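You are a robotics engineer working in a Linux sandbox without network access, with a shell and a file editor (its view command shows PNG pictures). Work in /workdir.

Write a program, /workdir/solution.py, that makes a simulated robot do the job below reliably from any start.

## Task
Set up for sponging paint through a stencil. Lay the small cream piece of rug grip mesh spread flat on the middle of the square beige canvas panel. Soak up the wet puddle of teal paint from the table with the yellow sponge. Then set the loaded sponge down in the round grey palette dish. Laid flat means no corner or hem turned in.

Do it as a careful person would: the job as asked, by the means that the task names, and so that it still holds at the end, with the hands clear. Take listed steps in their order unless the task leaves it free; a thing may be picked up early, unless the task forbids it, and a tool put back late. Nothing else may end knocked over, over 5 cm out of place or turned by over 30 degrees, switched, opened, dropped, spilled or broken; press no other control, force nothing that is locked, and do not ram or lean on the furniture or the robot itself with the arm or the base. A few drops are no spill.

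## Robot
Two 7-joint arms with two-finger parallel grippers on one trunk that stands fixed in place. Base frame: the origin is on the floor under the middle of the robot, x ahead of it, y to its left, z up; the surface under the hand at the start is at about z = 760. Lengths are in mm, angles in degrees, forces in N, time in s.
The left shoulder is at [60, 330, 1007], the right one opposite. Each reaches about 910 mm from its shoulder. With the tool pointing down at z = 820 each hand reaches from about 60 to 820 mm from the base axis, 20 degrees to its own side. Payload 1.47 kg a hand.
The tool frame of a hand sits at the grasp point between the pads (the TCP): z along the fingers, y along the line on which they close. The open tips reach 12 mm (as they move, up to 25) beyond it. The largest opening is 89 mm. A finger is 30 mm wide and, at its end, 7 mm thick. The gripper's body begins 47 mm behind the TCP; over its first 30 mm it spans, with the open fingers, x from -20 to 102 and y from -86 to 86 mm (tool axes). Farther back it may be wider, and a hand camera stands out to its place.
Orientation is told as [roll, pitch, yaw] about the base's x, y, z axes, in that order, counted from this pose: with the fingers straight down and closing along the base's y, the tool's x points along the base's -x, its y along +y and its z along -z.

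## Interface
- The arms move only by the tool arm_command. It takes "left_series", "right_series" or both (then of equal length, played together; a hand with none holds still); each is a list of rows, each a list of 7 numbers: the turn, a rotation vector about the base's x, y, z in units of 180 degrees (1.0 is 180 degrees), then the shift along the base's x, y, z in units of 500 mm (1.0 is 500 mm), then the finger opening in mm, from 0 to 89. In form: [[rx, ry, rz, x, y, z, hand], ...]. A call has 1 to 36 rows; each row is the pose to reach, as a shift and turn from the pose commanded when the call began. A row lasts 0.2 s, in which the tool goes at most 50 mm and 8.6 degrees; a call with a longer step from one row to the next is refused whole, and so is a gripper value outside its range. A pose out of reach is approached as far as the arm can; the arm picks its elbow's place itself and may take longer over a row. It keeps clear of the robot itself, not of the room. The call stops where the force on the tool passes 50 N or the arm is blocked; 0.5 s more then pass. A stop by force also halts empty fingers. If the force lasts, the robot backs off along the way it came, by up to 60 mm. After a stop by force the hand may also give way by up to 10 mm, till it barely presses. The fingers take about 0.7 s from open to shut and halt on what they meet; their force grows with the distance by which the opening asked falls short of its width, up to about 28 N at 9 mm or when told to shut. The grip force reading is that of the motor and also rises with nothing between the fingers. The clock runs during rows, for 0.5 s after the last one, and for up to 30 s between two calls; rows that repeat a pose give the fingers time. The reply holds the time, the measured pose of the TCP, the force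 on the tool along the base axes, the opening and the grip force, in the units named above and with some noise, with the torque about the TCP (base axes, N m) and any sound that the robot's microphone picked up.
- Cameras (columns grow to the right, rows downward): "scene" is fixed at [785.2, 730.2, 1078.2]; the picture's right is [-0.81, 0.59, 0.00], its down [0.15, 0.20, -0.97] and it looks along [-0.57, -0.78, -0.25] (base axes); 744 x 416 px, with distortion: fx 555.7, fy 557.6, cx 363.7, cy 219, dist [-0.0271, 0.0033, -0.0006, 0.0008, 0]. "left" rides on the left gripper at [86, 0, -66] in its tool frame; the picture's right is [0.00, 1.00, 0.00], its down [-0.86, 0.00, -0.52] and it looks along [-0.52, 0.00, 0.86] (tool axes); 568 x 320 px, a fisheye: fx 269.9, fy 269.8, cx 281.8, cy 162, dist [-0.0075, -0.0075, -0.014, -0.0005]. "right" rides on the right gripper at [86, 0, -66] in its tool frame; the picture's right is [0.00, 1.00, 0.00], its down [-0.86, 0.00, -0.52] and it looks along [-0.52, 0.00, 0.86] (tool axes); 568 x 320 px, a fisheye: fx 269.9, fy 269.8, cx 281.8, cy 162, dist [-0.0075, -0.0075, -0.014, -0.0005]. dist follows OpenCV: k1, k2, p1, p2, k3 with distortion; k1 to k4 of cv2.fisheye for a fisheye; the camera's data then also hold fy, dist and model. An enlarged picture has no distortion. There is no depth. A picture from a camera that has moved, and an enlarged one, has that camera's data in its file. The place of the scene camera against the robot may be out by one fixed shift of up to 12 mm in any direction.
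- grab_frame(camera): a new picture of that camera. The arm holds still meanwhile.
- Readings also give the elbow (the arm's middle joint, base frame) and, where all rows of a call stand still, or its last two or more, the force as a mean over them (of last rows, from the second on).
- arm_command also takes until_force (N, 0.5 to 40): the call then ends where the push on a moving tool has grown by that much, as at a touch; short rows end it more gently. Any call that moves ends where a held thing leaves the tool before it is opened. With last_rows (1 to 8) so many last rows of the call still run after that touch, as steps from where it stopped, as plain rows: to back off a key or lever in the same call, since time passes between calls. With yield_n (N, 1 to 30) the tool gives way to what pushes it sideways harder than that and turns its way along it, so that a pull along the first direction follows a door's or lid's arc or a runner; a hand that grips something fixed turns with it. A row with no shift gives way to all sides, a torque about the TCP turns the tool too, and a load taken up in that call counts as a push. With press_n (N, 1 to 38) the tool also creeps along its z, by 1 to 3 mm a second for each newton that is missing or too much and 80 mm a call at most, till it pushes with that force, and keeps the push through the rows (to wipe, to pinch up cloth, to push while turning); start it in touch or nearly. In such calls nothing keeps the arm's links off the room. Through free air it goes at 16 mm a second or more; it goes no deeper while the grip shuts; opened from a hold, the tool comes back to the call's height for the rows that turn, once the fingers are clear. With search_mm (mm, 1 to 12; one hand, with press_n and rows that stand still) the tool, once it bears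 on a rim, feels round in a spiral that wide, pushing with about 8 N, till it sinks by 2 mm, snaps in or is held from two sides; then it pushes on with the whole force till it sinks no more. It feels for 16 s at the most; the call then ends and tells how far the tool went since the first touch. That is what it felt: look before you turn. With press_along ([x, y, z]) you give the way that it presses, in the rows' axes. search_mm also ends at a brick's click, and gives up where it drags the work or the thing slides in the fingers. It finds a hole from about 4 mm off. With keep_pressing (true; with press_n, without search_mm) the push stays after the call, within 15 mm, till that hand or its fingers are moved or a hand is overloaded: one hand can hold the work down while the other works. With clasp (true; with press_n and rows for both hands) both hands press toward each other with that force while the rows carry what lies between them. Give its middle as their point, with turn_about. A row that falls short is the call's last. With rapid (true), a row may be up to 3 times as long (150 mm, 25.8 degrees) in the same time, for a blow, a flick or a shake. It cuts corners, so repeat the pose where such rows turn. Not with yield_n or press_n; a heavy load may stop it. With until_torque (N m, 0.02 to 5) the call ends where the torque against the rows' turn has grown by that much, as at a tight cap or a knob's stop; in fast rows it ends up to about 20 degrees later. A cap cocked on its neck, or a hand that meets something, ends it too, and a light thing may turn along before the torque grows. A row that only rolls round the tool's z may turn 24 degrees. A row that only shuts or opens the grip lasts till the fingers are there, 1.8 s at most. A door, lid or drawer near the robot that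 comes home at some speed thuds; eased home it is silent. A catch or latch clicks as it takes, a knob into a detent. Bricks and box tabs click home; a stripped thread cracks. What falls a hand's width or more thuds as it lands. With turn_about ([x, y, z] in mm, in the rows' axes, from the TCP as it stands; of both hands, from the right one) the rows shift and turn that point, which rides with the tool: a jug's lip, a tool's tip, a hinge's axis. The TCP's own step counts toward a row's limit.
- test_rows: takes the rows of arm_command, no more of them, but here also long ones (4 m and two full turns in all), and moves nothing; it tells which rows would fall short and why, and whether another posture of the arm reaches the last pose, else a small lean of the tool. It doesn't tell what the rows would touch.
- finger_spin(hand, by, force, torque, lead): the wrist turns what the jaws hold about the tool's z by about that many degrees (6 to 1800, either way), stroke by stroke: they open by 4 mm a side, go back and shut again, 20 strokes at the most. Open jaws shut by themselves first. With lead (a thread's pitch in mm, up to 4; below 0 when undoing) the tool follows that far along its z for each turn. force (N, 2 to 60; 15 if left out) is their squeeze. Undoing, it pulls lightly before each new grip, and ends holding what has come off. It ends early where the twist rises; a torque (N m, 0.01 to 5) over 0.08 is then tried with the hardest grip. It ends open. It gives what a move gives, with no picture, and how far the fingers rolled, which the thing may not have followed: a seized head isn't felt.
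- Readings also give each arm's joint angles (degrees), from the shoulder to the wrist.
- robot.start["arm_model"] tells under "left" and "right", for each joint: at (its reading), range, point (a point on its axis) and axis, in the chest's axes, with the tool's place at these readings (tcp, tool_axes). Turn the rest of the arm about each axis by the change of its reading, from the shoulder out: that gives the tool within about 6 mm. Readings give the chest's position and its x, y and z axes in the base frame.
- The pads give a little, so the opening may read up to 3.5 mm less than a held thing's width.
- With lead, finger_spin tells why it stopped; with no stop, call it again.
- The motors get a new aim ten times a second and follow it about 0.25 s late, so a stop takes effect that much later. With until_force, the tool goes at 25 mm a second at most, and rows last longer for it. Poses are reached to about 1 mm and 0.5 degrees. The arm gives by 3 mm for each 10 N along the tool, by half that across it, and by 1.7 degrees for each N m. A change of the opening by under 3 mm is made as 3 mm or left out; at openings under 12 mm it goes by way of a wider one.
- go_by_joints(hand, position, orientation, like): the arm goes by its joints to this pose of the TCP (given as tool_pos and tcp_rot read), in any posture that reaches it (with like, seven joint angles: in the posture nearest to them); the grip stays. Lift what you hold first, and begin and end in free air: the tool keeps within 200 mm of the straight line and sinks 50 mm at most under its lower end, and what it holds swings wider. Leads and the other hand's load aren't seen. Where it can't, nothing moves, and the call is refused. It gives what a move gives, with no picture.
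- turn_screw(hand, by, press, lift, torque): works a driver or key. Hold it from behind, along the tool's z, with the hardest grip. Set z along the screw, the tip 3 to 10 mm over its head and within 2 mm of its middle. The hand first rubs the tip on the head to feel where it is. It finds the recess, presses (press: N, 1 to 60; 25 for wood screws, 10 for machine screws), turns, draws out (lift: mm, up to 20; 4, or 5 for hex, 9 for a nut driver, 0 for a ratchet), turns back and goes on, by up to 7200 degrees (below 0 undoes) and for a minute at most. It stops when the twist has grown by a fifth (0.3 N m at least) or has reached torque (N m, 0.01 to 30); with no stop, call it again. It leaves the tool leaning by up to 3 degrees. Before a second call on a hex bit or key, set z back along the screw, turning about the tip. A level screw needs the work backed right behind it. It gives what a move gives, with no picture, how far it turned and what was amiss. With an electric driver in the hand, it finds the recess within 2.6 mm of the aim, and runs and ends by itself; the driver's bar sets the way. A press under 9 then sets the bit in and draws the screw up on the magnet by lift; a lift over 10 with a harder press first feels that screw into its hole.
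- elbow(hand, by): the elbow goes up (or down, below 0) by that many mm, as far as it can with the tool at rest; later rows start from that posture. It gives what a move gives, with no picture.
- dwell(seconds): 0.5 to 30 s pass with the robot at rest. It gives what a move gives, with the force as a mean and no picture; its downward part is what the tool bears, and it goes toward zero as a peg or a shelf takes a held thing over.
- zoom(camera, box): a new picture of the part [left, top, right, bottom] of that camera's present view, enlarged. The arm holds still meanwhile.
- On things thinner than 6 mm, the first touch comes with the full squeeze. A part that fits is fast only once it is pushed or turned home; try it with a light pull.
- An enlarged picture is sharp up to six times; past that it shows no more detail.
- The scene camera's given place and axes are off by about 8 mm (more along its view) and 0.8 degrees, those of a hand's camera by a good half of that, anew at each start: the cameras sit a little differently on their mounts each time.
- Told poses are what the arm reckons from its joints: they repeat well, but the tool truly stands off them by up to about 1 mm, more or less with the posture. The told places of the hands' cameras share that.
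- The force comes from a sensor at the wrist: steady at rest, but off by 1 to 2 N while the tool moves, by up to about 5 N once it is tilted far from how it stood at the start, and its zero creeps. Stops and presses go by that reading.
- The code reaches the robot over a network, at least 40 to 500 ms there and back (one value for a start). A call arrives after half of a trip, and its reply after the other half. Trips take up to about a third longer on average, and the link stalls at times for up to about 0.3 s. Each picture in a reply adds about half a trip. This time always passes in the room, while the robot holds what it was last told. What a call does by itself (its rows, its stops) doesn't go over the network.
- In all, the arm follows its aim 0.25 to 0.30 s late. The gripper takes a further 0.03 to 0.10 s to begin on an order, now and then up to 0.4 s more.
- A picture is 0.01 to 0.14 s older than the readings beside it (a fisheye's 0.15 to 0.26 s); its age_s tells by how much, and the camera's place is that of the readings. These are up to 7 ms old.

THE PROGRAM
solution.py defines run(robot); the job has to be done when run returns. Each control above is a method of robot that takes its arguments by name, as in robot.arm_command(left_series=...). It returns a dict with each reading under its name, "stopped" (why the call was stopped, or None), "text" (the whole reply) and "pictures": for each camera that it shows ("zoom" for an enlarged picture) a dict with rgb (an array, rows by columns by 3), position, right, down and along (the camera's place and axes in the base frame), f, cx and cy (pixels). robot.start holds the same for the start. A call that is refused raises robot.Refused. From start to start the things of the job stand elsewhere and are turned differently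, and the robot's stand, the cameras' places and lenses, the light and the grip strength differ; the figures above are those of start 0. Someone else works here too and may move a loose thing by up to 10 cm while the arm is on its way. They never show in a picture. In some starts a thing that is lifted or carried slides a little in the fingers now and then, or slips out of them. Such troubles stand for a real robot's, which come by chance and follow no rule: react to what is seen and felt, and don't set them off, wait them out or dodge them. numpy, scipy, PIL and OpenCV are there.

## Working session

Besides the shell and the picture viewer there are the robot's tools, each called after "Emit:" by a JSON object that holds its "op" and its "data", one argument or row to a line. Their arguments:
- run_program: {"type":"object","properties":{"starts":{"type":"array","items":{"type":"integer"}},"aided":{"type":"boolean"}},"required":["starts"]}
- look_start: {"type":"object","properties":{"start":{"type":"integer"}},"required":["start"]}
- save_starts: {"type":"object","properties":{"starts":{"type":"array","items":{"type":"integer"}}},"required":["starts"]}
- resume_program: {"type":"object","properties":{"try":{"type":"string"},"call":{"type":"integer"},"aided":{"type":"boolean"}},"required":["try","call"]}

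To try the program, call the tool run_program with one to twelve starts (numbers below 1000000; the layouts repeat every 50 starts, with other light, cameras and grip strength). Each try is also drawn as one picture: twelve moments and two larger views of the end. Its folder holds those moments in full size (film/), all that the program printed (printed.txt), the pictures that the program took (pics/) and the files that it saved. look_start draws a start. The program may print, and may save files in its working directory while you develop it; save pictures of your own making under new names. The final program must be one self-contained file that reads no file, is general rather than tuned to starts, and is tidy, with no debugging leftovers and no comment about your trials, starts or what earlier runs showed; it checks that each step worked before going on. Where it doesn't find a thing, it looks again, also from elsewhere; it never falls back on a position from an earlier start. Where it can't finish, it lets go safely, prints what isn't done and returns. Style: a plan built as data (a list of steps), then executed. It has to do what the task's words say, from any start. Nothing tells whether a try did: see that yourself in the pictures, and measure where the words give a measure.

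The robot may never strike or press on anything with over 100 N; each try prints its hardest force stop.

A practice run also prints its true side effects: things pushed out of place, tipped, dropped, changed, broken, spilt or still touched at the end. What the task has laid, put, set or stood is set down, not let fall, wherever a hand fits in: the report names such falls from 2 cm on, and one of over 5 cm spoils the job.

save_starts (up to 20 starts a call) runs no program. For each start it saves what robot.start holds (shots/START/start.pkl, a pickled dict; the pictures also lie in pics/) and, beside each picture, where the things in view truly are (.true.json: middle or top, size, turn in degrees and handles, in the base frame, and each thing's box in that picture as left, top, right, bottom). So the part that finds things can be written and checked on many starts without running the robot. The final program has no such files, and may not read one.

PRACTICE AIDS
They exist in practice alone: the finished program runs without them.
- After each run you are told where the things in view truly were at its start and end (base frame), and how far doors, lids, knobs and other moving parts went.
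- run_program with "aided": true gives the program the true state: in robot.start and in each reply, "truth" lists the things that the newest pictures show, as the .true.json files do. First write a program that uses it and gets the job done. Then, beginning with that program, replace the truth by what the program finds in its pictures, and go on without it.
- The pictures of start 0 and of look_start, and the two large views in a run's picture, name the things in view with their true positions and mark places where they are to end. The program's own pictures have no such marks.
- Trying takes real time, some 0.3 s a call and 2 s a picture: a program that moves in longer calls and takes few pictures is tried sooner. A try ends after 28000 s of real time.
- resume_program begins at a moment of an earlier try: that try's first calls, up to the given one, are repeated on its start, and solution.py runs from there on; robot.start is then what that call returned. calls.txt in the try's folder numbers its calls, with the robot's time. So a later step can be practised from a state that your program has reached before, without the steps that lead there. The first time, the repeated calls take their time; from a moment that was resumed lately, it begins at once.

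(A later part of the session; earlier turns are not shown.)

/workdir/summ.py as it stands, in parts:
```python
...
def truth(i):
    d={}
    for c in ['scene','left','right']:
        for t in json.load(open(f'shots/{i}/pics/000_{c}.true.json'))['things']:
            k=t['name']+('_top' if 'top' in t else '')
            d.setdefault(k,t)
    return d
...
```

View /workdir/v/m0.png

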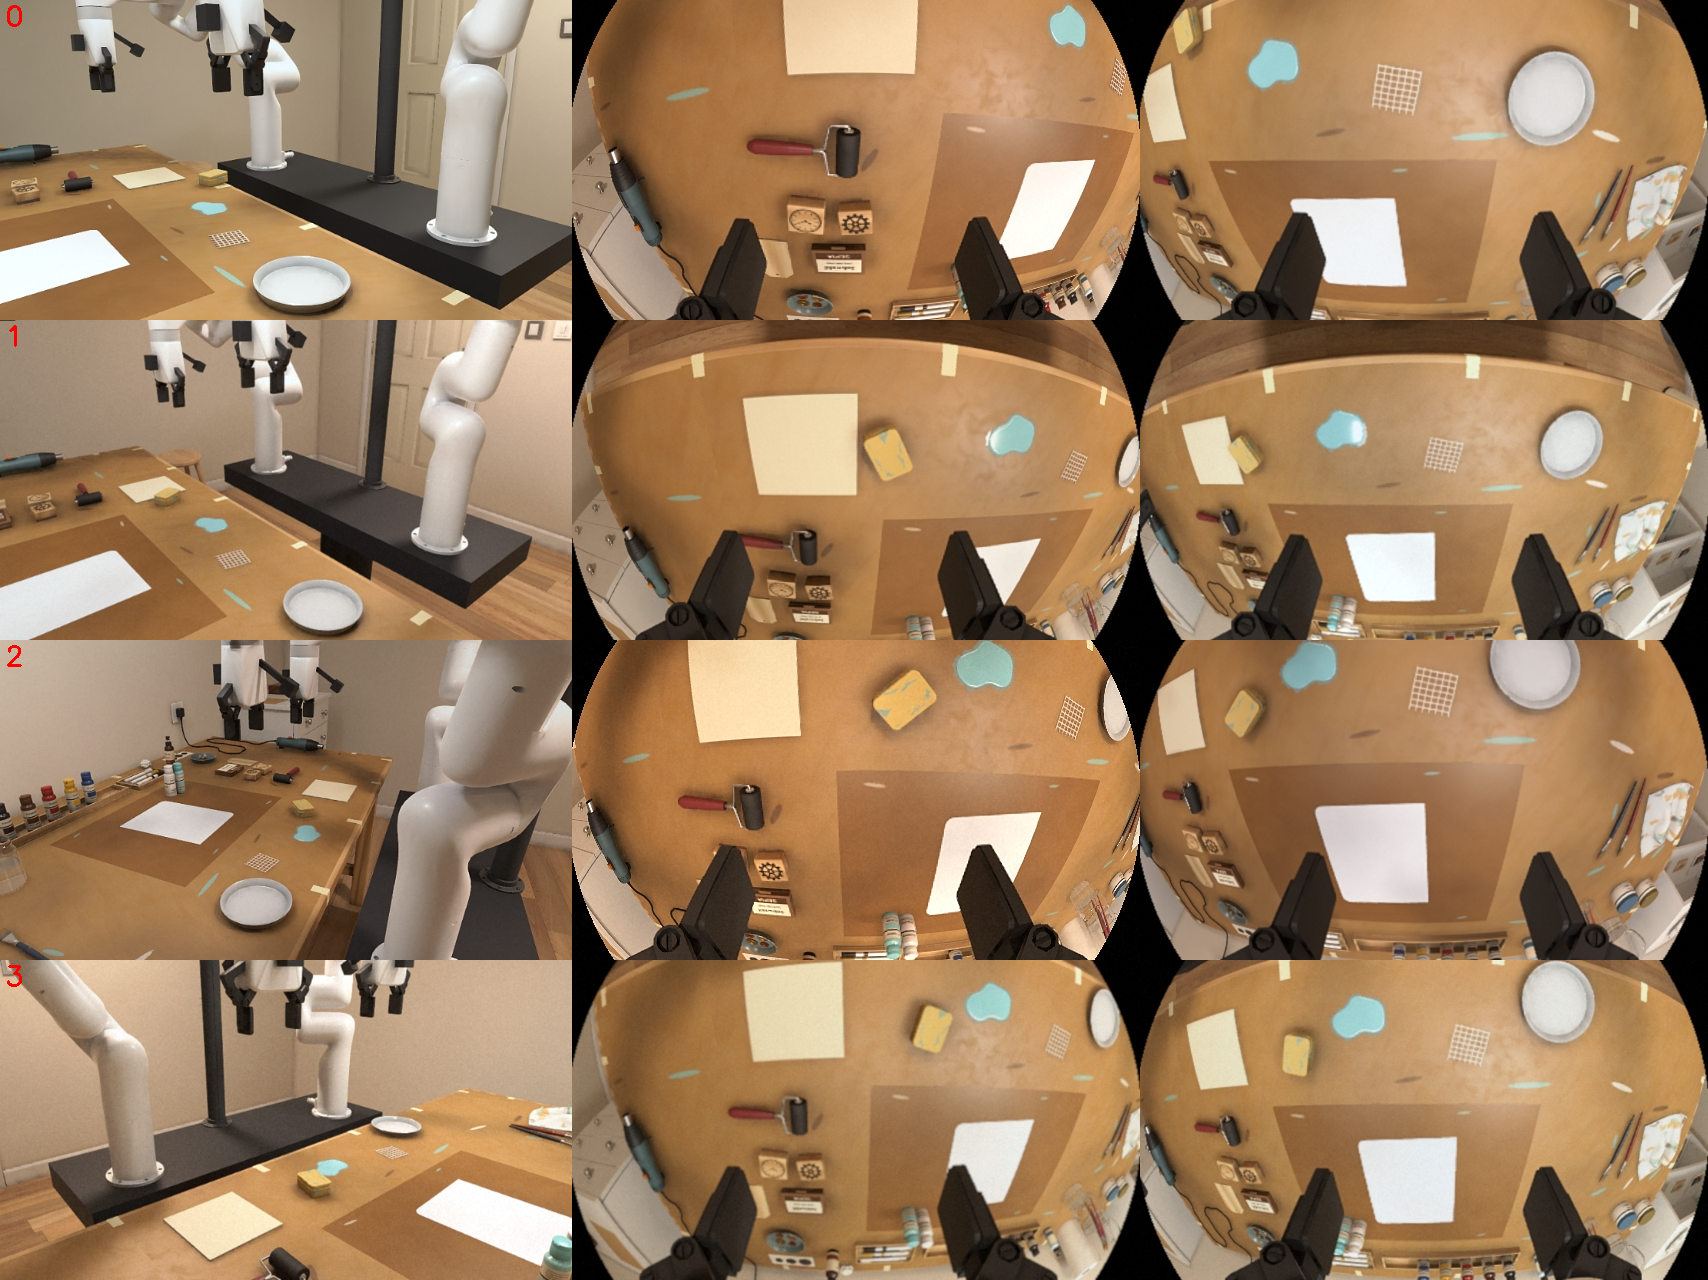

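View /workdir/v/m4.png

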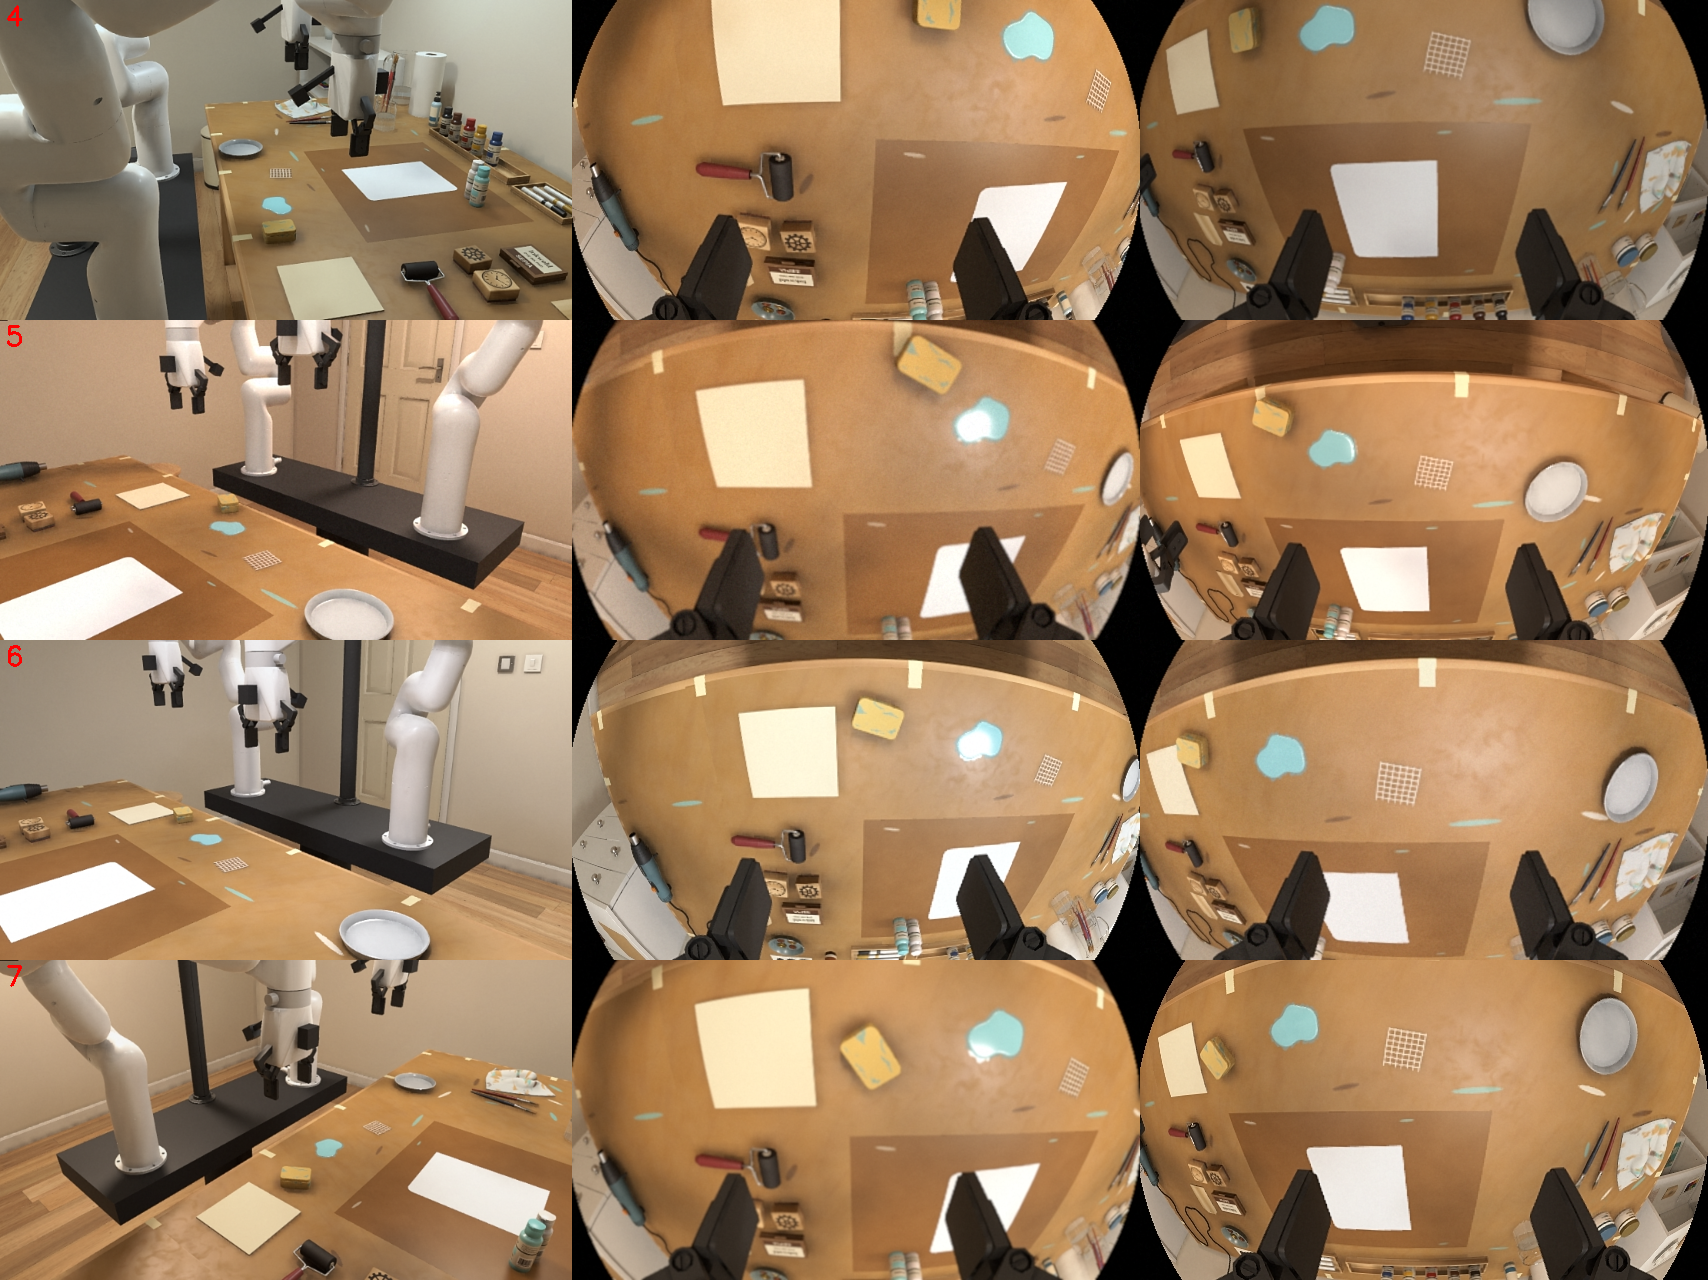

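```bash
cd /workdir; cat > lib.py <<'E'
import numpy as np, cv2, pickle
from scipy.spatial.transform import Rotation as Rot
R0=np.diag([-1.,1.,-1.])
def rpy(r,p,y): return Rot.from_euler('xyz',[r,p,y],degrees=True)
class Bot:
    def __init__(s,robot):
        s.r=robot; s.last=robot.start; s.n=0
        s.pos={h:np.array(s.last[h+'_tool_pos'],float) for h in('left','right')}
        s.rot={h:rpy(*s.last[h+'_tcp_rot']) for h in('left','right')}
        s.gap={h:(89. if s.last[h+'_finger_gap']>88 else s.last[h+'_finger_gap']) for h in('left','right')}
        s.truth={}
        s.note(s.last)
    def note(s,r):
        if 'left_tool_pos' in r: s.last=r
        for t in (r.get('truth') or []):
            s.truth[t['name']+('_top' if 'top' in t else '')]=t
    def show(s,h,tag=''):
        r=s.last
        print(tag,'t',r['time_s'],r[h+'_tool_pos'],r[h+'_tcp_rot'],'F',r[h+'_ft_force'],'gap',r[h+'_finger_gap'],'gf',r[h+'_grasp_force'],'stop',r['stopped'])
    def sync(s,h):
        s.pos[h]=np.array(s.last[h+'_tool_pos'],float); s.rot[h]=rpy(*s.last[h+'_tcp_rot'])
    def rows(s,h,pos=None,rot=None,gap=None,step=45.,n=None,hold=0):
        p0,r0,g0=s.pos[h],s.rot[h],s.gap[h]
        pos=p0 if pos is None else np.array(pos,float); rot=r0 if rot is None else rot; gap=g0 if gap is None else gap
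        rv=(rot*r0.inv()).as_rotvec(degrees=True); d=pos-p0
        n=n or max(1,int(np.ceil(max(np.linalg.norm(d)/step,np.linalg.norm(rv)/8.))))
        rows=[[*(rv*k/n/180),*(d*k/n/500),gap] for k in range(1,n+1)]
        rows+= [rows[-1]]*hold
        return [[float(x) for x in r] for r in rows]
    def move(s,h,pos=None,rot=None,gap=None,step=45.,n=None,hold=0,tag='',**kw):
        rows=s.rows(h,pos,rot,gap,step,n,hold)
        return s.play(h,rows,tag,**kw)
    def play(s,h,rows,tag='',**kw):
        r=s.r.arm_command(**{h+'_series':rows},**kw)
        s.note(r); s.gap[h]=rows[-1][6]
        s.pos[h]=s.pos[h]+np.array(rows[-1][3:6])*500; s.rot[h]=Rot.from_rotvec(np.array(rows[-1][:3])*np.pi)*s.rot[h]
        if r['stopped'] or kw or np.linalg.norm(s.pos[h]-r[h+'_tool_pos'])>4: s.sync(h)
        s.show(h,tag)
        return r
    def grab(s,cam):
        r=s.r.grab_frame(camera=cam); s.note(r); return r['pictures'][cam]
    def zoom(s,cam,box):
        r=s.r.zoom(camera=cam,box=[int(b) for b in box]); s.note(r); return r['pictures']['zoom']
def project(pic,P):
    P=np.asarray(P,float)-pic['position']
    x,y,z=P@pic['right'],P@pic['down'],P@pic['along']
    d=pic.get('dist'); m=pic.get('model')
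    if m=='fisheye':
        r=np.hypot(x,y)+1e-9; t=np.arctan2(r,z); t2=t*t
        k=t*(1+t2*(d[0]+t2*(d[1]+t2*(d[2]+t2*d[3]))))/r
        a,b=x*k,y*k
    else:
        a,b=x/z,y/z
        if d is not None and m=='radial':
            r2=a*a+b*b; k=1+r2*(d[0]+r2*(d[1]+r2*d[4]))
            a,b=a*k+2*d[2]*a*b+d[3]*(r2+2*a*a), b*k+d[2]*(r2+2*b*b)+2*d[3]*a*b
    return np.stack([pic['cx']+pic['f']*a,pic['cy']+pic.get('fy',pic['f'])*b],-1)
def zoom_at(b,cam,P,half):
    pic=b.grab(cam); u=project(pic,P); d=np.linalg.norm(np.array(P)-pic['position']); k=half*pic['f']/d
    H,W=pic['rgb'].shape[:2]
    return b.zoom(cam,[max(0,u[0]-k*1.4),max(0,u[1]-k),min(W,u[0]+k*1.4),min(H,u[1]+k)])
def save(name,pic): cv2.imwrite(name+'.png',pic['rgb'][:,:,::-1])
E
cat > e1.py <<'E'
def run(robot):
    b=Bot(robot)
    m=b.truth['rug grip mesh']; c=np.array(m['centre']); cv=np.array(b.truth['canvas panel']['centre'])
    b.move('left',[350,420,1000],rpy(0,0,0))
    b.move('right',[c[0],c[1],900],rpy(0,0,-11),gap=34)
    print(b.last['text'])
    z=zoom_at(b,'right',c,50); save('a0',z); print({k:v for k,v in z.items() if k!='rgb'},z['rgb'].shape)
    b.move('right',[c[0],c[1],800])
    save('a1',b.grab('right'))
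    r=b.move('right',[c[0],c[1],770],step=3,until_force=2,tag='touch'); print(r['text'])
    r=b.move('right',n=4,press_n=5,tag='press'); print(r['text'])
    save('a2',b.grab('right'))
    rows=[[0,0,0,0,0,0,g] for g in (30,25,20,15,10,5,0,0,0,0)]
    r=b.play('right',rows,press_n=5,tag='pinch'); print(r['text'])
    save('a3',b.grab('right'))
    b.move('right',b.pos['right']+[0,0,60],step=15,tag='lift')
    save('a4',b.grab('right')); print(b.truth['rug grip mesh'])
    save('a5',zoom_at(b,'scene',b.pos['right']-[0,0,25],60)); print(b.truth['rug grip mesh'])
    b.move('right',[cv[0],cv[1],b.pos['right'][2]],rpy(0,0,0),step=30,tag='carry')
    save('a6',b.grab('right')); print(b.truth['rug grip mesh'])
    b.move('right',[cv[0],cv[1],805],step=10)
    r=b.move('right',[cv[0],cv[1],775],step=3,until_force=2,tag='touch')
    save('a7',b.grab('right')); print(b.truth['rug grip mesh'])
    rows=[[0,0,0,0,0,0,g] for g in (0,12,16,20,24,28,32,36,36,36)]
    r=b.play('right',rows,press_n=2,tag='open'); print(r['text'])
    save('a8',b.grab('right')); print(b.truth['rug grip mesh'])
    b.move('right',b.pos['right']+[0,0,90],step=15,gap=60,tag='lift')
    save('a9',zoom_at(b,'right',cv,70)); print(b.truth['rug grip mesh'])
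E
cat lib.py e1.py > solution.py
```

```text
(no output)
```

Emit:
{"op": "run_program", "data": {
  "starts": [0],
  "aided": true
}}

```text
start 0: the program ran to its end; ended at 29 s after 25 calls; force stops 0; side effects: none; picture: runs/003_start0/film.png
truly, at the start (base frame, mm): rug grip mesh middle [445.0, 120.0, 761.0], its own corners [[422.0, 153.0, 761.0], [411.0, 98.0, 761.0], [472.0, 86.0, 761.0], [483.0, 141.0, 761.0]], 100% lying open; canvas face top [425.0, -360.0, 764.0], turned -90.0 degrees; sponge middle [307.0, -209.0, 774.0]; palette top [450.0, 328.0, 764.0], turned 55.0 degrees; brayer roller middle [600.0, -365.0, 775.0], turned to 0.3 degrees (shut 0.0, open 360.0); canvas panel middle [425.0, -360.0, 762.0], turned -90.0 degrees; brayer middle [595.0, -431.0, 771.0], turned 86.0 degrees; gear stamp middle [715.0, -355.0, 773.0], turned -86.0 degrees; clock stamp middle [710.0, -430.0, 773.0], turned -97.0 degrees; palette middle [450.0, 328.0, 769.0], turned 55.0 degrees; sepia ink pad lid middle [824.0, -385.0, 776.0], turned to -0.0 degrees (shut 0.0, open 170.0); sepia ink pad middle [827.0, -385.0, 767.0], turned -90.0 degrees; journal page middle [749.0, 18.0, 761.0], its own corners [[620.0, 109.0, 761.0], [631.0, -73.0, 761.0], [873.0, -63.0, 761.0], [870.0, 119.0, 761.0]], 100% lying open; craft mat middle [753.0, 10.0, 760.0], its own corners [[550.0, 262.0, 760.0], [550.0, -242.0, 760.0], [956.0, -242.0, 760.0], [956.0, 262.0, 760.0]], 100% lying open; plywood tag middle [845.0, -515.0, 761.0], turned -93.0 degrees
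truly, at the end (base frame, mm): rug grip mesh middle [427.0, -360.0, 774.0], its own corners [[401.0, -336.0, 766.0], [396.0, -377.0, 765.0], [458.0, -376.0, 765.0], [462.0, -343.0, 767.0]], 100% lying open; canvas face top [425.0, -362.0, 764.0], turned -90.0 degrees; sponge middle [307.0, -209.0, 774.0]; palette top [450.0, 328.0, 764.0], turned 55.0 degrees; canvas panel middle [425.0, -362.0, 762.0], turned -90.0 degrees; brayer roller middle [600.0, -365.0, 775.0], turned to 0.3 degrees (shut 0.0, open 360.0); brayer middle [595.0, -431.0, 771.0], turned 86.0 degrees; palette middle [450.0, 328.0, 769.0], turned 55.0 degrees; gear stamp middle [715.0, -355.0, 773.0], turned -86.0 degrees; clock stamp middle [710.0, -430.0, 773.0], turned -97.0 degrees; flat brush middle [664.0, 506.0, 766.0], turned -4.0 degrees; narrow brush middle [659.0, 551.0, 766.0], turned 3.0 degrees; sepia ink pad lid middle [824.0, -385.0, 776.0], turned to -0.0 degrees (shut 0.0, open 170.0); sepia ink pad middle [827.0, -385.0, 767.0], turned -90.0 degrees
truly, parts that move: brayer roller turns from 0 (shut) to 360 (open) degrees: 0.3 at the start, 0.3 to 0.3 on the way, 0.3 at the end; sepia ink pad lid turns from 0 (shut) to 170 (open) degrees: -0 at the start, -0 to -0 on the way, -0 at the end
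 828.0], [397.0, -366.0, 828.0]], 'top_z': 836.0, 'own_corners': [[396.0, -357.0, 810.0], [396.0, -363.0, 808.0], [458.0, -365.0, 808.0], [457.0, -352.0, 810.0]], 'lies_open': 0.33}
 t 21.5 [424.3, -360.1, 802.5] [0.4, 0.1, 0.0] F [0.0, -0.3, 0.4] gap 2.9 gf 27.9 stop None
touch t 23.2 [425.0, -359.9, 791.9] [0.4, 0.1, 0.0] F [-0.2, -0.6, 1.8] gap 2.9 gf 27.5 stop stopped in row 6 (right hand): the force on the tool changed by as much as was asked; the commanded pose now lies on the row's line, as far along as the tool got
{'name': 'rug grip mesh', 'centre': [425.0, -360.0, 771.0], 'corners': [[452.0, -345.0, 770.0], [400.0, -351.0, 770.0], [399.0, -367.0, 767.0], [457.0, -371.0, 771.0]], 'top_z': 783.0, 'own_corners': [[397.0, -356.0, 765.0], [396.0, -363.0, 765.0], [458.0, -365.0, 765.0], [458.0, -355.0, 766.0]], 'lies_open': 0.59}
open t 26.7 [424.5, -359.8, 791.7] [0.3, 0.1, 0.0] F [-0.1, 0.0, 1.2] gap 35.6 gf 0.0 stop None
time_s: 26.7
left_tool_pos: [350.5, 419.3, 1000.8]
left_tcp_rot: [0.0, 0.0, 0.0]
left_ft_force: [0.2, -0.2, -0.1]
left_mean force: [0.02, -0.03, 0.0]
left_ft_torque: [0.01, 0.02, -0.02]
left_finger_gap: 88.8
left_grasp_force: 0.0
left_joint angles: [37.3, -48.3, -40.5, 140.2, -29.4, 81.5, -167.6]
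left_elbow: [-71.9, 474.1, 1232.1]
right_tool_pos: [424.5, -359.8, 791.7]
right_tcp_rot: [0.3, 0.1, 0.0]
right_ft_force: [-0.1, 0.0, 1.2]
right_mean force: [-0.21, 0.26, 1.68]
right_ft_torque: [0.03, 0.02, -0.01]
right_finger_gap: 35.6
right_grasp_force: 0.0
right_joint angles: [85.7, -20.7, -94.6, 148.2, -36.3, 35.9, -158.3]
right_elbow: [104.0, -441.0, 1280.2]
right joints allow a turn about the tool's z of: [360.0, -30.0]
chest position: [-0.1, -0.1, 1007.0]
chest axes: [[1.0, 0.0, 0.0], [0.0, 1.0, 0.0], [0.0, 0.0, 1.0]]
{'name': 'rug grip mesh', 'centre': [426.0, -368.0, 772.0], 'corners': [[457.0, -384.0, 770.0], [459.0, -355.0, 772.0], [397.0, -355.0, 772.0], [397.0, -382.0, 769.0]], 'top_z': 782.0, 'own_corners': [[397.0, -360.0, 765.0], [397.0, -375.0, 765.0], [457.0, -375.0, 765.0], [459.0, -361.0, 765.0]], 'lies_open': 0.98}
lift t 28.6 [424.6, -360.1, 881.7] [0.3, 0.0, 0.0] F [-0.2, -0.2, 0.1] gap 59.5 gf 0.0 stop None
{'name': 'rug grip mesh', 'centre': [427.0, -360.0, 774.0], 'corners': [[462.0, -343.0, 767.0], [401.0, -336.0, 766.0], [396.0, -377.0, 765.0], [458.0, -378.0, 774.0]], 'top_z': 784.0, 'own_corners': [[401.0, -336.0, 766.0], [396.0, -377.0, 765.0], [458.0, -376.0, 765.0], [462.0, -343.0, 767.0]], 'lies_open': 1.0}
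```

```bash
cd /workdir; cat > tile.py <<'E'
import sys,cv2,numpy as np
out=sys.argv[1]; cols=int(sys.argv[2]); w=int(sys.argv[3]); fs=sys.argv[4:]
ims=[]
h=int(w*0.62)
for f in fs:
    im=cv2.imread(f)
    if im is None: continue
    k=min(w/im.shape[1],h/im.shape[0]); im=cv2.resize(im,None,fx=k,fy=k,interpolation=cv2.INTER_AREA if k<1 else cv2.INTER_CUBIC)
    t=np.zeros((h,w,3),np.uint8); t[:im.shape[0],:im.shape[1]]=im[:h,:w]
    cv2.putText(t,'/'.join(f.split('/')[-2:])[-28:],(3,14),0,0.45,(0,0,255),1); ims.append(t)
while len(ims)%cols: ims.append(np.zeros((h,w,3),np.uint8))
cv2.imwrite(out,np.vstack([np.hstack(ims[i:i+cols]) for i in range(0,len(ims),cols)]))
E
ls runs/003_start0 runs/003_start0/pics; grep -v "^left_\|^chest\|^right_[a-z]*_\|elbow\|joint ang" runs/003_start0/printed.txt | cut -c1-330; python3 tile.py v/t.png 3 520 runs/003_start0/a[0-9].png
```

```text
runs/003_start0:
a0.png
a1.png
a2.png
a3.png
a4.png
a5.png
a6.png
a7.png
a8.png
a9.png
calls.txt
film
film.png
pics
printed.txt
solution.py

runs/003_start0/pics:
000_left.json
000_left.png
000_right.json
000_right.png
000_scene.json
000_scene.png
004_right.json
004_right.png
005_zoom.json
005_zoom.png
007_right.json
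007_right.png
010_right.json
010_right.png
013_right.json
013_right.png
015_right.json
015_right.png
016_scene.json
016_scene.png
017_zoom.json
017_zoom.png
019_right.json
019_right.png
023_right.json
023_right.png
026_right.json
026_right.png
028_right.json
028_right.png
029_zoom.json
029_zoom.png
 t 2.8 [350.5, 419.2, 1000.7] [0.0, 0.0, 0.0] F [0.2, 0.3, 0.0] gap 88.8 gf 0.1 stop None
 t 6.2 [445.6, 120.4, 899.5] [-0.2, -0.1, -10.8] F [0.2, -0.3, 0.5] gap 34.1 gf 0.1 stop None
time_s: 6.2
right joints allow a turn about the tool's z of: [330.0, -40.0]
{'position': array([359.8, 136.5, 965.8]), 'right': array([ 0.1866,  0.9825, -0.0014]), 'down': array([ 0.8409, -0.159 ,  0.5173]), 'along': array([ 0.5081, -0.0977, -0.8558]), 'f': 826.9, 'cx': 286.8, 'cy': 416.0, 'age_s': 0.214} (568, 568, 3)
 t 7.6 [445.6, 119.8, 800.0] [0.1, -0.1, -11.1] F [0.1, -0.1, 0.1] gap 34.1 gf 0.1 stop None
touch t 9.6 [445.9, 120.4, 787.4] [0.1, -0.1, -11.1] F [-0.5, -0.4, 1.1] gap 34.1 gf 0.5 stop stopped in row 6 (right hand): the force on the tool changed by as much as was asked; the commanded pose now lies on the row's line, as far along as the tool got
time_s: 9.6
right joints allow a turn about the tool's z of: [330.0, -90.0]
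stopped in row 6 (right hand): the force on the tool changed by as much as was asked; the commanded pose now lies on the row's line, as far along as the tool got
press t 11.0 [445.9, 120.3, 787.1] [0.1, -0.1, -11.1] F [-1.0, -1.5, 5.8] gap 34.1 gf 0.2 stop None
time_s: 11.0
right_mean force: [-0.55, -1.12, 4.43]
right joints allow a turn about the tool's z of: [330.0, -90.0]
pinch t 13.9 [445.7, 120.2, 787.2] [-0.2, -0.1, -11.1] F [-1.3, -1.0, 5.6] gap 2.9 gf 27.8 stop None
time_s: 13.9
right_mean force: [-0.5, -0.69, 5.11]
right joints allow a turn about the tool's z of: [330.0, -90.0]
lift t 15.4 [445.2, 119.3, 844.9] [-0.2, -0.1, -11.1] F [-0.2, -0.2, 0.2] gap 2.9 gf 27.9 stop None
{'name': 'rug grip mesh', 'centre': [445.0, 120.0, 820.0], 'corners': [[478.0, 121.0, 809.0], [419.0, 131.0, 826.0], [417.0, 121.0, 824.0], [476.0, 109.0, 825.0]], 'top_z': 835.0, 'own_corners': [[418.0, 129.0, 809.0], [416.0, 122.0, 807.0], [477.0, 109.0, 807.0], [478.0, 121.0, 809.0]], 'lies_open': 0.35}
{'name': 'rug grip mesh', 'centre': [445.0, 120.0, 820.0], 'corners': [[478.0, 122.0, 809.0], [419.0, 131.0, 826.0], [417.0, 121.0, 824.0], [476.0, 109.0, 825.0]], 'top_z': 835.0, 'own_corners': [[418.0, 129.0, 809.0], [416.0, 123.0, 807.0], [477.0, 109.0, 807.0], [478.0, 122.0, 809.0]], 'lies_open': 0.35}
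carry t 19.8 [423.5, -360.2, 845.3] [0.4, 0.1, 0.0] F [-0.2, 0.1, 0.3] gap 2.9 gf 27.9 stop None
{'name': 'rug grip mesh', 'centre': [424.0, -360.0, 822.0], 'corners': [[457.0, -366.0, 826.0], [457.0, -352.0, 810.0], [396.0, -355.0, 828.0], [397.0, -366.0, 828.0]], 'top_z': 836.0, 'own_corners': [[396.0, -357.0, 810.0], [396.0, -363.0, 808.0], [458.0, -365.0, 808.0], [457.0, -352.0, 810.0]], 'lies_open': 0.33}
 t 21.5 [424.3, -360.1, 802.5] [0.4, 0.1, 0.0] F [0.0, -0.3, 0.4] gap 2.9 gf 27.9 stop None
touch t 23.2 [425.0, -359.9, 791.9] [0.4, 0.1, 0.0] F [-0.2, -0.6, 1.8] gap 2.9 gf 27.5 stop stopped in row 6 (right hand): the force on the tool changed by as much as was asked; the commanded pose now lies on the row's line, as far along as the tool got
{'name': 'rug grip mesh', 'centre': [425.0, -360.0, 771.0], 'corners': [[452.0, -345.0, 770.0], [400.0, -351.0, 770.0], [399.0, -367.0, 767.0], [457.0, -371.0, 771.0]], 'top_z': 783.0, 'own_corners': [[397.0, -356.0, 765.0], [396.0, -363.0, 765.0], [458.0, -365.0, 765.0], [458.0, -355.0, 766.0]], 'lies_open': 0.59}
open t 26.7 [424.5, -359.8, 791.7] [0.3, 0.1, 0.0] F [-0.1, 0.0, 1.2] gap 35.6 gf 0.0 stop None
time_s: 26.7
right_mean force: [-0.21, 0.26, 1.68]
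right joints allow a turn about the tool's z of: [360.0, -30.0]
{'name': 'rug grip mesh', 'centre': [426.0, -368.0, 772.0], 'corners': [[457.0, -384.0, 770.0], [459.0, -355.0, 772.0], [397.0, -355.0, 772.0], [397.0, -382.0, 769.0]], 'top_z': 782.0, 'own_corners': [[397.0, -360.0, 765.0], [397.0, -375.0, 765.0], [457.0, -375.0, 765.0], [459.0, -361.0, 765.0]], 'lies_open': 0.98}
lift t 28.6 [424.6, -360.1, 881.7] [0.3, 0.0, 0.0] F [-0.2, -0.2, 0.1] gap 59.5 gf 0.0 stop None
{'name': 'rug grip mesh', 'centre': [427.0, -360.0, 774.0], 'corners': [[462.0, -343.0, 767.0], [401.0, -336.0, 766.0], [396.0, -377.0, 765.0], [458.0, -378.0, 774.0]], 'top_z': 784.0, 'own_corners': [[401.0, -336.0, 766.0], [396.0, -377.0, 765.0], [458.0, -376.0, 765.0], [462.0, -343.0, 767.0]], 'lies_open': 1.0}
```

View /workdir/v/t.png

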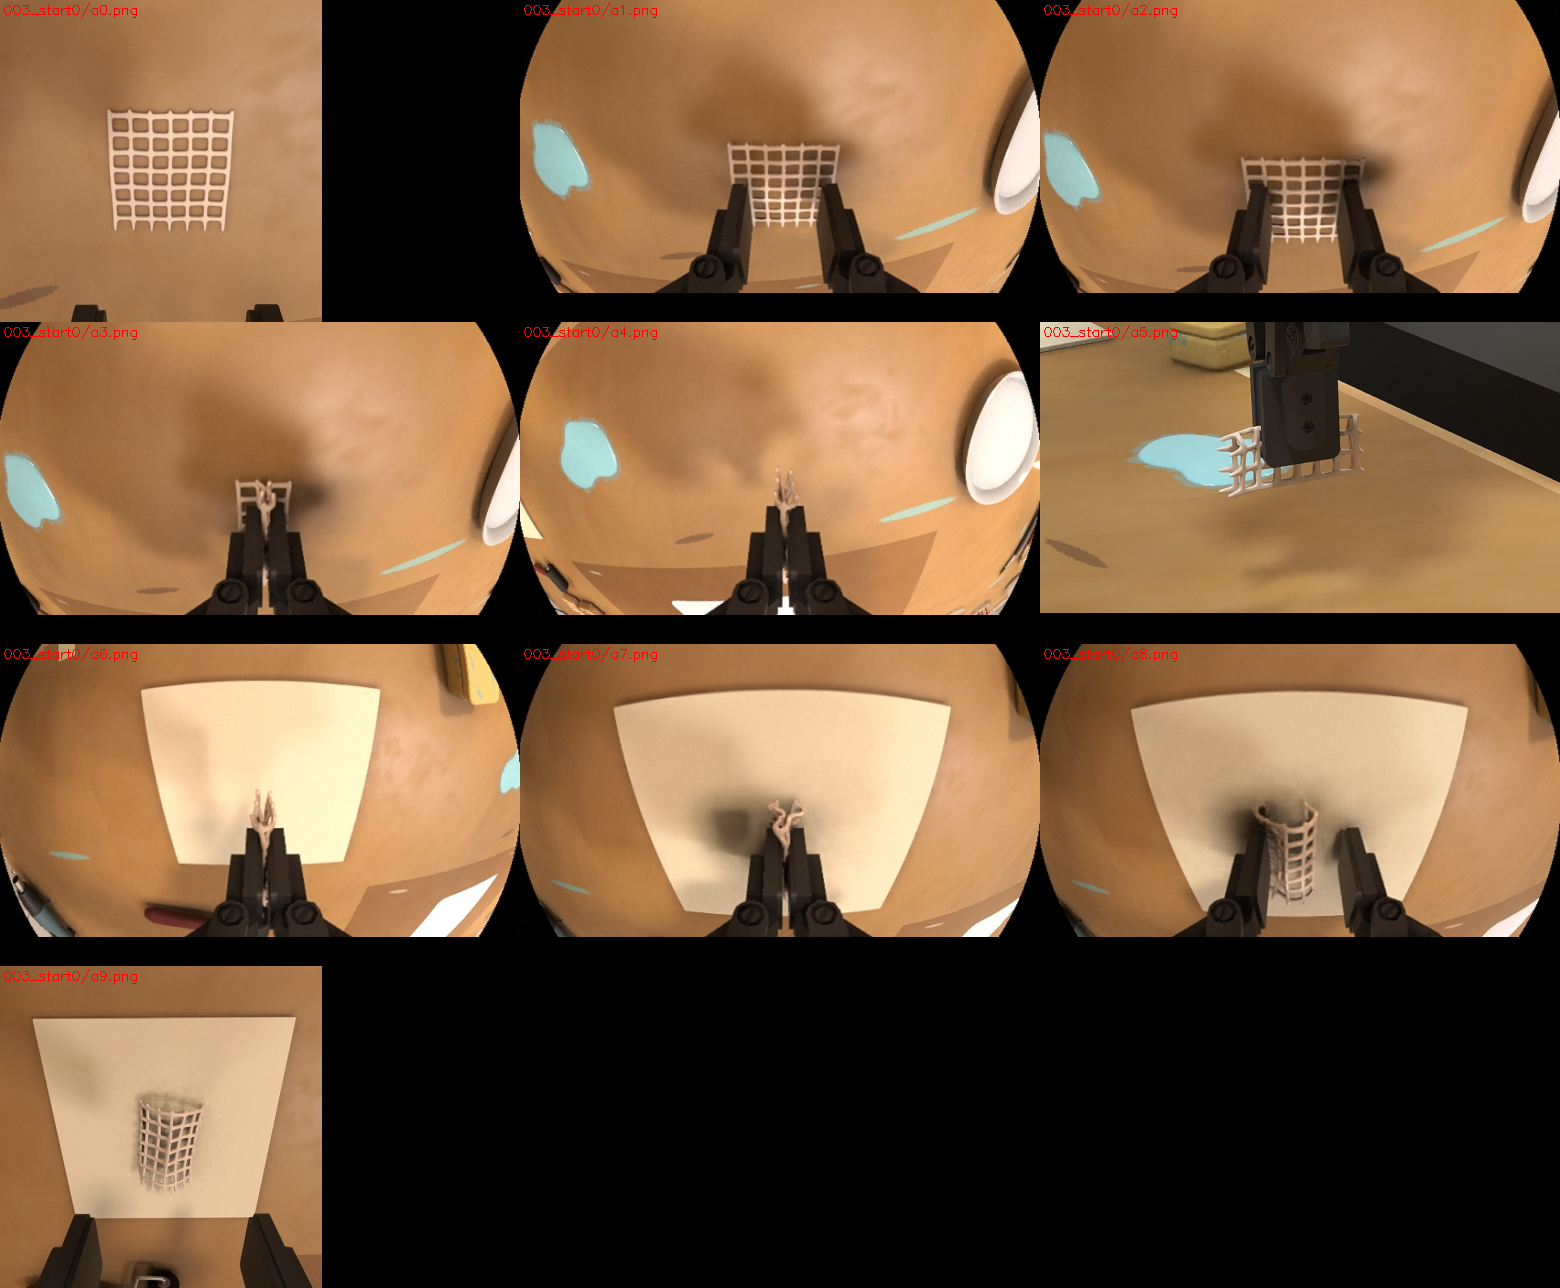

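```bash
cd /workdir; cat > e2.py <<'E'
def mesh(b,tag):
    m=b.truth['rug grip mesh']; oc=np.array(m['own_corners'])
    print('   MESH',tag,'c',m['centre'],'top',m['top_z'],'open',m['lies_open'],'sides',np.round(np.linalg.norm(oc-np.roll(oc,1,0),axis=1)),'z',oc[:,2])
def run(robot):
    b=Bot(robot)
    m=b.truth['rug grip mesh']; c=np.array(m['centre']); cv=np.array(b.truth['canvas panel']['centre'])
    b.move('left',[350,420,1000],rpy(0,0,0))
    for k,g0 in enumerate([20,34]):
        m=b.truth['rug grip mesh']; c=np.array(m['centre'])
        b.move('right',[c[0],c[1],850],rpy(0,0,-11),gap=g0)
        b.move('right',[c[0],c[1],795])
        r=b.move('right',[c[0],c[1],770],step=3,until_force=2,tag='touch')
        z0=b.pos['right'][2]
        rows=[[0,0,0,0,0,0,g] for g in (g0,g0,g0,g0*.8,g0*.6,g0*.4,g0*.2,0,0,0)]
        r=b.play('right',rows,press_n=5,tag='pinch')
        b.move('right',b.pos['right']+[0,0,40],step=15,tag='lift')
        save(f'a{k}_0',b.grab('right')); mesh(b,'lifted')
        low=np.array(b.truth['rug grip mesh']['own_corners'])[:,2].min()
        b.move('right',b.pos['right']+[0,0,764-low],step=15,tag='lower')
        for j,g in enumerate([7,12,16,22,30,45]):
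            b.move('right',gap=g,n=2,tag='open')
            save(f'a{k}_{j+1}',b.grab('right')); mesh(b,g)
        b.move('right',b.pos['right']+[0,0,40],step=15,tag='lift')
        save(f'a{k}_7',b.grab('right')); mesh(b,'up')
        robot.dwell(seconds=10)
        save(f'a{k}_8',b.grab('right')); mesh(b,'later')
E
cat lib.py e2.py > solution.py
```

```text
(no output)
```

Emit:
{"op": "run_program", "data": {
  "starts": [0],
  "aided": true
}}

```text
start 0: the program ran to its end; ended at 71 s after 47 calls; force stops 0; side effects: none; picture: runs/004_start0/film.png
truly, at the start (base frame, mm): rug grip mesh middle [445.0, 120.0, 761.0], its own corners [[422.0, 153.0, 761.0], [411.0, 98.0, 761.0], [472.0, 86.0, 761.0], [483.0, 141.0, 761.0]], 100% lying open; canvas face top [425.0, -360.0, 764.0], turned -90.0 degrees; sponge middle [307.0, -209.0, 774.0]; palette top [450.0, 328.0, 764.0], turned 55.0 degrees; brayer roller middle [600.0, -365.0, 775.0], turned to 0.3 degrees (shut 0.0, open 360.0); canvas panel middle [425.0, -360.0, 762.0], turned -90.0 degrees; brayer middle [595.0, -431.0, 771.0], turned 86.0 degrees; gear stamp middle [715.0, -355.0, 773.0], turned -86.0 degrees; clock stamp middle [710.0, -430.0, 773.0], turned -97.0 degrees; palette middle [450.0, 328.0, 769.0], turned 55.0 degrees; sepia ink pad lid middle [824.0, -385.0, 776.0], turned to -0.0 degrees (shut 0.0, open 170.0); sepia ink pad middle [827.0, -385.0, 767.0], turned -90.0 degrees; journal page middle [749.0, 18.0, 761.0], its own corners [[620.0, 109.0, 761.0], [631.0, -73.0, 761.0], [873.0, -63.0, 761.0], [870.0, 119.0, 761.0]], 100% lying open; craft mat middle [753.0, 10.0, 760.0], its own corners [[550.0, 262.0, 760.0], [550.0, -242.0, 760.0],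 [956.0, -242.0, 760.0], [956.0, 262.0, 760.0]], 100% lying open; plywood tag middle [845.0, -515.0, 761.0], turned -93.0 degrees
truly, at the end (base frame, mm): rug grip mesh middle [440.0, 122.0, 762.0], its own corners [[416.0, 153.0, 761.0], [407.0, 100.0, 761.0], [468.0, 88.0, 761.0], [478.0, 143.0, 761.0]], 100% lying open; canvas face top [425.0, -360.0, 764.0], turned -90.0 degrees; sponge middle [307.0, -209.0, 774.0]; palette top [450.0, 328.0, 764.0], turned 55.0 degrees; palette middle [450.0, 328.0, 769.0], turned 55.0 degrees; journal page middle [749.0, 18.0, 761.0], its own corners [[620.0, 109.0, 761.0], [631.0, -73.0, 761.0], [873.0, -63.0, 761.0], [870.0, 119.0, 761.0]], 100% lying open; craft mat middle [753.0, 10.0, 760.0], its own corners [[550.0, 262.0, 760.0], [550.0, -242.0, 760.0], [956.0, -242.0, 760.0], [956.0, 262.0, 760.0]], 100% lying open; flat brush middle [664.0, 506.0, 766.0], turned -4.0 degrees; narrow brush middle [659.0, 551.0, 766.0], turned 3.0 degrees
truly, parts that move: brayer roller turns from 0 (shut) to 360 (open) degrees: 0.3 at the start, 0.3 to 0.3 on the way, 0.3 at the end; sepia ink pad lid turns from 0 (shut) to 170 (open) degrees: -0 at the start, -0 to -0 on the way, -0 at the end
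es [62. 54. 62. 56.] z [761. 761. 761. 761.]
   MESH later c [443.0, 121.0, 762.0] top 766.0 open 1.0 sides [62. 54. 62. 56.] z [761. 761. 761. 761.]
 t 42.4 [442.4, 120.9, 846.9] [0.0, -0.1, -10.9] F [0.0, -0.2, 0.1] gap 33.5 gf 0.1 stop None
 t 43.4 [442.9, 121.2, 792.1] [0.1, 0.3, -11.0] F [0.0, 0.0, 0.6] gap 33.5 gf 0.0 stop None
touch t 44.6 [442.7, 120.8, 787.6] [0.0, 0.3, -11.0] F [-0.1, -0.2, 1.5] gap 33.5 gf 0.1 stop stopped in row 3 (right hand): the force on the tool changed by as much as was asked; the commanded pose now lies on the row's line, as far along as the tool got
pinch t 48.4 [443.5, 121.3, 787.3] [0.4, 0.0, -11.1] F [-0.5, -0.3, 4.8] gap 2.9 gf 27.7 stop None
lift t 49.8 [443.0, 120.4, 824.5] [-0.1, 0.2, -11.1] F [-0.3, -0.2, 0.1] gap 2.9 gf 28.4 stop None
   MESH lifted c [444.0, 121.0, 800.0] top 814.0 open 0.32 sides [61.  5. 62. 15.] z [788. 788. 787. 788.]
lower t 50.9 [442.4, 121.0, 800.8] [0.0, 0.2, -11.1] F [0.1, -0.3, 0.5] gap 2.9 gf 28.0 stop None
open t 51.9 [442.2, 120.9, 800.7] [-0.1, 0.3, -11.1] F [0.0, -0.2, 0.3] gap 6.0 gf 0.3 stop None
   MESH 7 c [443.0, 121.0, 776.0] top 790.0 open 0.4 sides [61.  9. 61. 20.] z [764. 764. 764. 764.]
open t 53.2 [442.3, 120.9, 800.8] [-0.1, 0.2, -11.1] F [-0.1, -0.3, 0.3] gap 12.0 gf 0.0 stop None
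   MESH 12 c [443.0, 121.0, 776.0] top 789.0 open 0.72 sides [61. 16. 62. 26.] z [764. 764. 764. 764.]
open t 54.5 [442.3, 120.9, 800.8] [-0.1, 0.2, -11.1] F [0.0, -0.2, 0.3] gap 16.0 gf 0.0 stop None
   MESH 16 c [443.0, 121.0, 776.0] top 789.0 open 0.95 sides [63. 24. 62. 32.] z [764. 765. 765. 765.]
open t 56.1 [442.3, 120.9, 800.8] [-0.1, 0.2, -11.1] F [0.0, -0.3, 0.4] gap 22.0 gf 0.1 stop None
   MESH 22 c [443.0, 121.0, 771.0] top 790.0 open 1.0 sides [62. 37. 62. 57.] z [771. 772. 761. 761.]
open t 57.4 [442.3, 120.9, 800.8] [-0.1, 0.2, -11.1] F [0.1, -0.2, 0.3] gap 30.0 gf 0.0 stop None
   MESH 30 c [440.0, 122.0, 762.0] top 767.0 open 1.0 sides [63. 54. 62. 56.] z [761. 761. 761. 761.]
open t 58.7 [442.2, 120.9, 800.8] [-0.1, 0.2, -11.1] F [0.0, -0.3, 0.3] gap 45.2 gf 0.1 stop None
   MESH 45 c [440.0, 122.0, 762.0] top 767.0 open 1.0 sides [63. 54. 62. 56.] z [761. 761. 761. 761.]
lift t 60.2 [443.1, 120.7, 841.0] [0.0, 0.2, -11.1] F [0.0, -0.3, 0.0] gap 45.2 gf 0.1 stop None
   MESH up c [440.0, 122.0, 762.0] top 767.0 open 1.0 sides [63. 54. 62. 56.] z [761. 761. 761. 761.]
   MESH later c [440.0, 122.0, 762.0] top 767.0 open 1.0 sides [63. 54. 62. 56.] z [761. 761. 761. 761.]
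```

```bash
cd /workdir; d=$(ls -d runs/* | tail -1); grep MESH $d/printed.txt; python3 tile.py v/t.png 4 400 $d/a*.png
```

```text
   MESH lifted c [445.0, 120.0, 793.0] top 807.0 open 0.62 sides [61. 17. 61. 23.] z [781. 781. 781. 782.]
   MESH 7 c [445.0, 120.0, 775.0] top 789.0 open 0.76 sides [61. 22. 61. 29.] z [763. 763. 764. 765.]
   MESH 12 c [445.0, 120.0, 776.0] top 787.0 open 1.0 sides [62. 34. 62. 39.] z [766. 766. 766. 767.]
   MESH 16 c [443.0, 121.0, 762.0] top 766.0 open 1.0 sides [62. 54. 62. 56.] z [761. 761. 761. 761.]
   MESH 22 c [443.0, 121.0, 762.0] top 766.0 open 1.0 sides [62. 54. 62. 56.] z [761. 761. 761. 761.]
   MESH 30 c [443.0, 121.0, 762.0] top 766.0 open 1.0 sides [62. 54. 62. 56.] z [761. 761. 761. 761.]
   MESH 45 c [443.0, 121.0, 762.0] top 766.0 open 1.0 sides [62. 54. 62. 56.] z [761. 761. 761. 761.]
   MESH up c [443.0, 121.0, 762.0] top 766.0 open 1.0 sides [62. 54. 62. 56.] z [761. 761. 761. 761.]
   MESH later c [443.0, 121.0, 762.0] top 766.0 open 1.0 sides [62. 54. 62. 56.] z [761. 761. 761. 761.]
   MESH lifted c [444.0, 121.0, 800.0] top 814.0 open 0.32 sides [61.  5. 62. 15.] z [788. 788. 787. 788.]
   MESH 7 c [443.0, 121.0, 776.0] top 790.0 open 0.4 sides [61.  9. 61. 20.] z [764. 764. 764. 764.]
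   MESH 12 c [443.0, 121.0, 776.0] top 789.0 open 0.72 sides [61. 16. 62. 26.] z [764. 764. 764. 764.]
   MESH 16 c [443.0, 121.0, 776.0] top 789.0 open 0.95 sides [63. 24. 62. 32.] z [764. 765. 765. 765.]
   MESH 22 c [443.0, 121.0, 771.0] top 790.0 open 1.0 sides [62. 37. 62. 57.] z [771. 772. 761. 761.]
   MESH 30 c [440.0, 122.0, 762.0] top 767.0 open 1.0 sides [63. 54. 62. 56.] z [761. 761. 761. 761.]
   MESH 45 c [440.0, 122.0, 762.0] top 767.0 open 1.0 sides [63. 54. 62. 56.] z [761. 761. 761. 761.]
   MESH up c [440.0, 122.0, 762.0] top 767.0 open 1.0 sides [63. 54. 62. 56.] z [761. 761. 761. 761.]
   MESH later c [440.0, 122.0, 762.0] top 767.0 open 1.0 sides [63. 54. 62. 56.] z [761. 761. 761. 761.]
```

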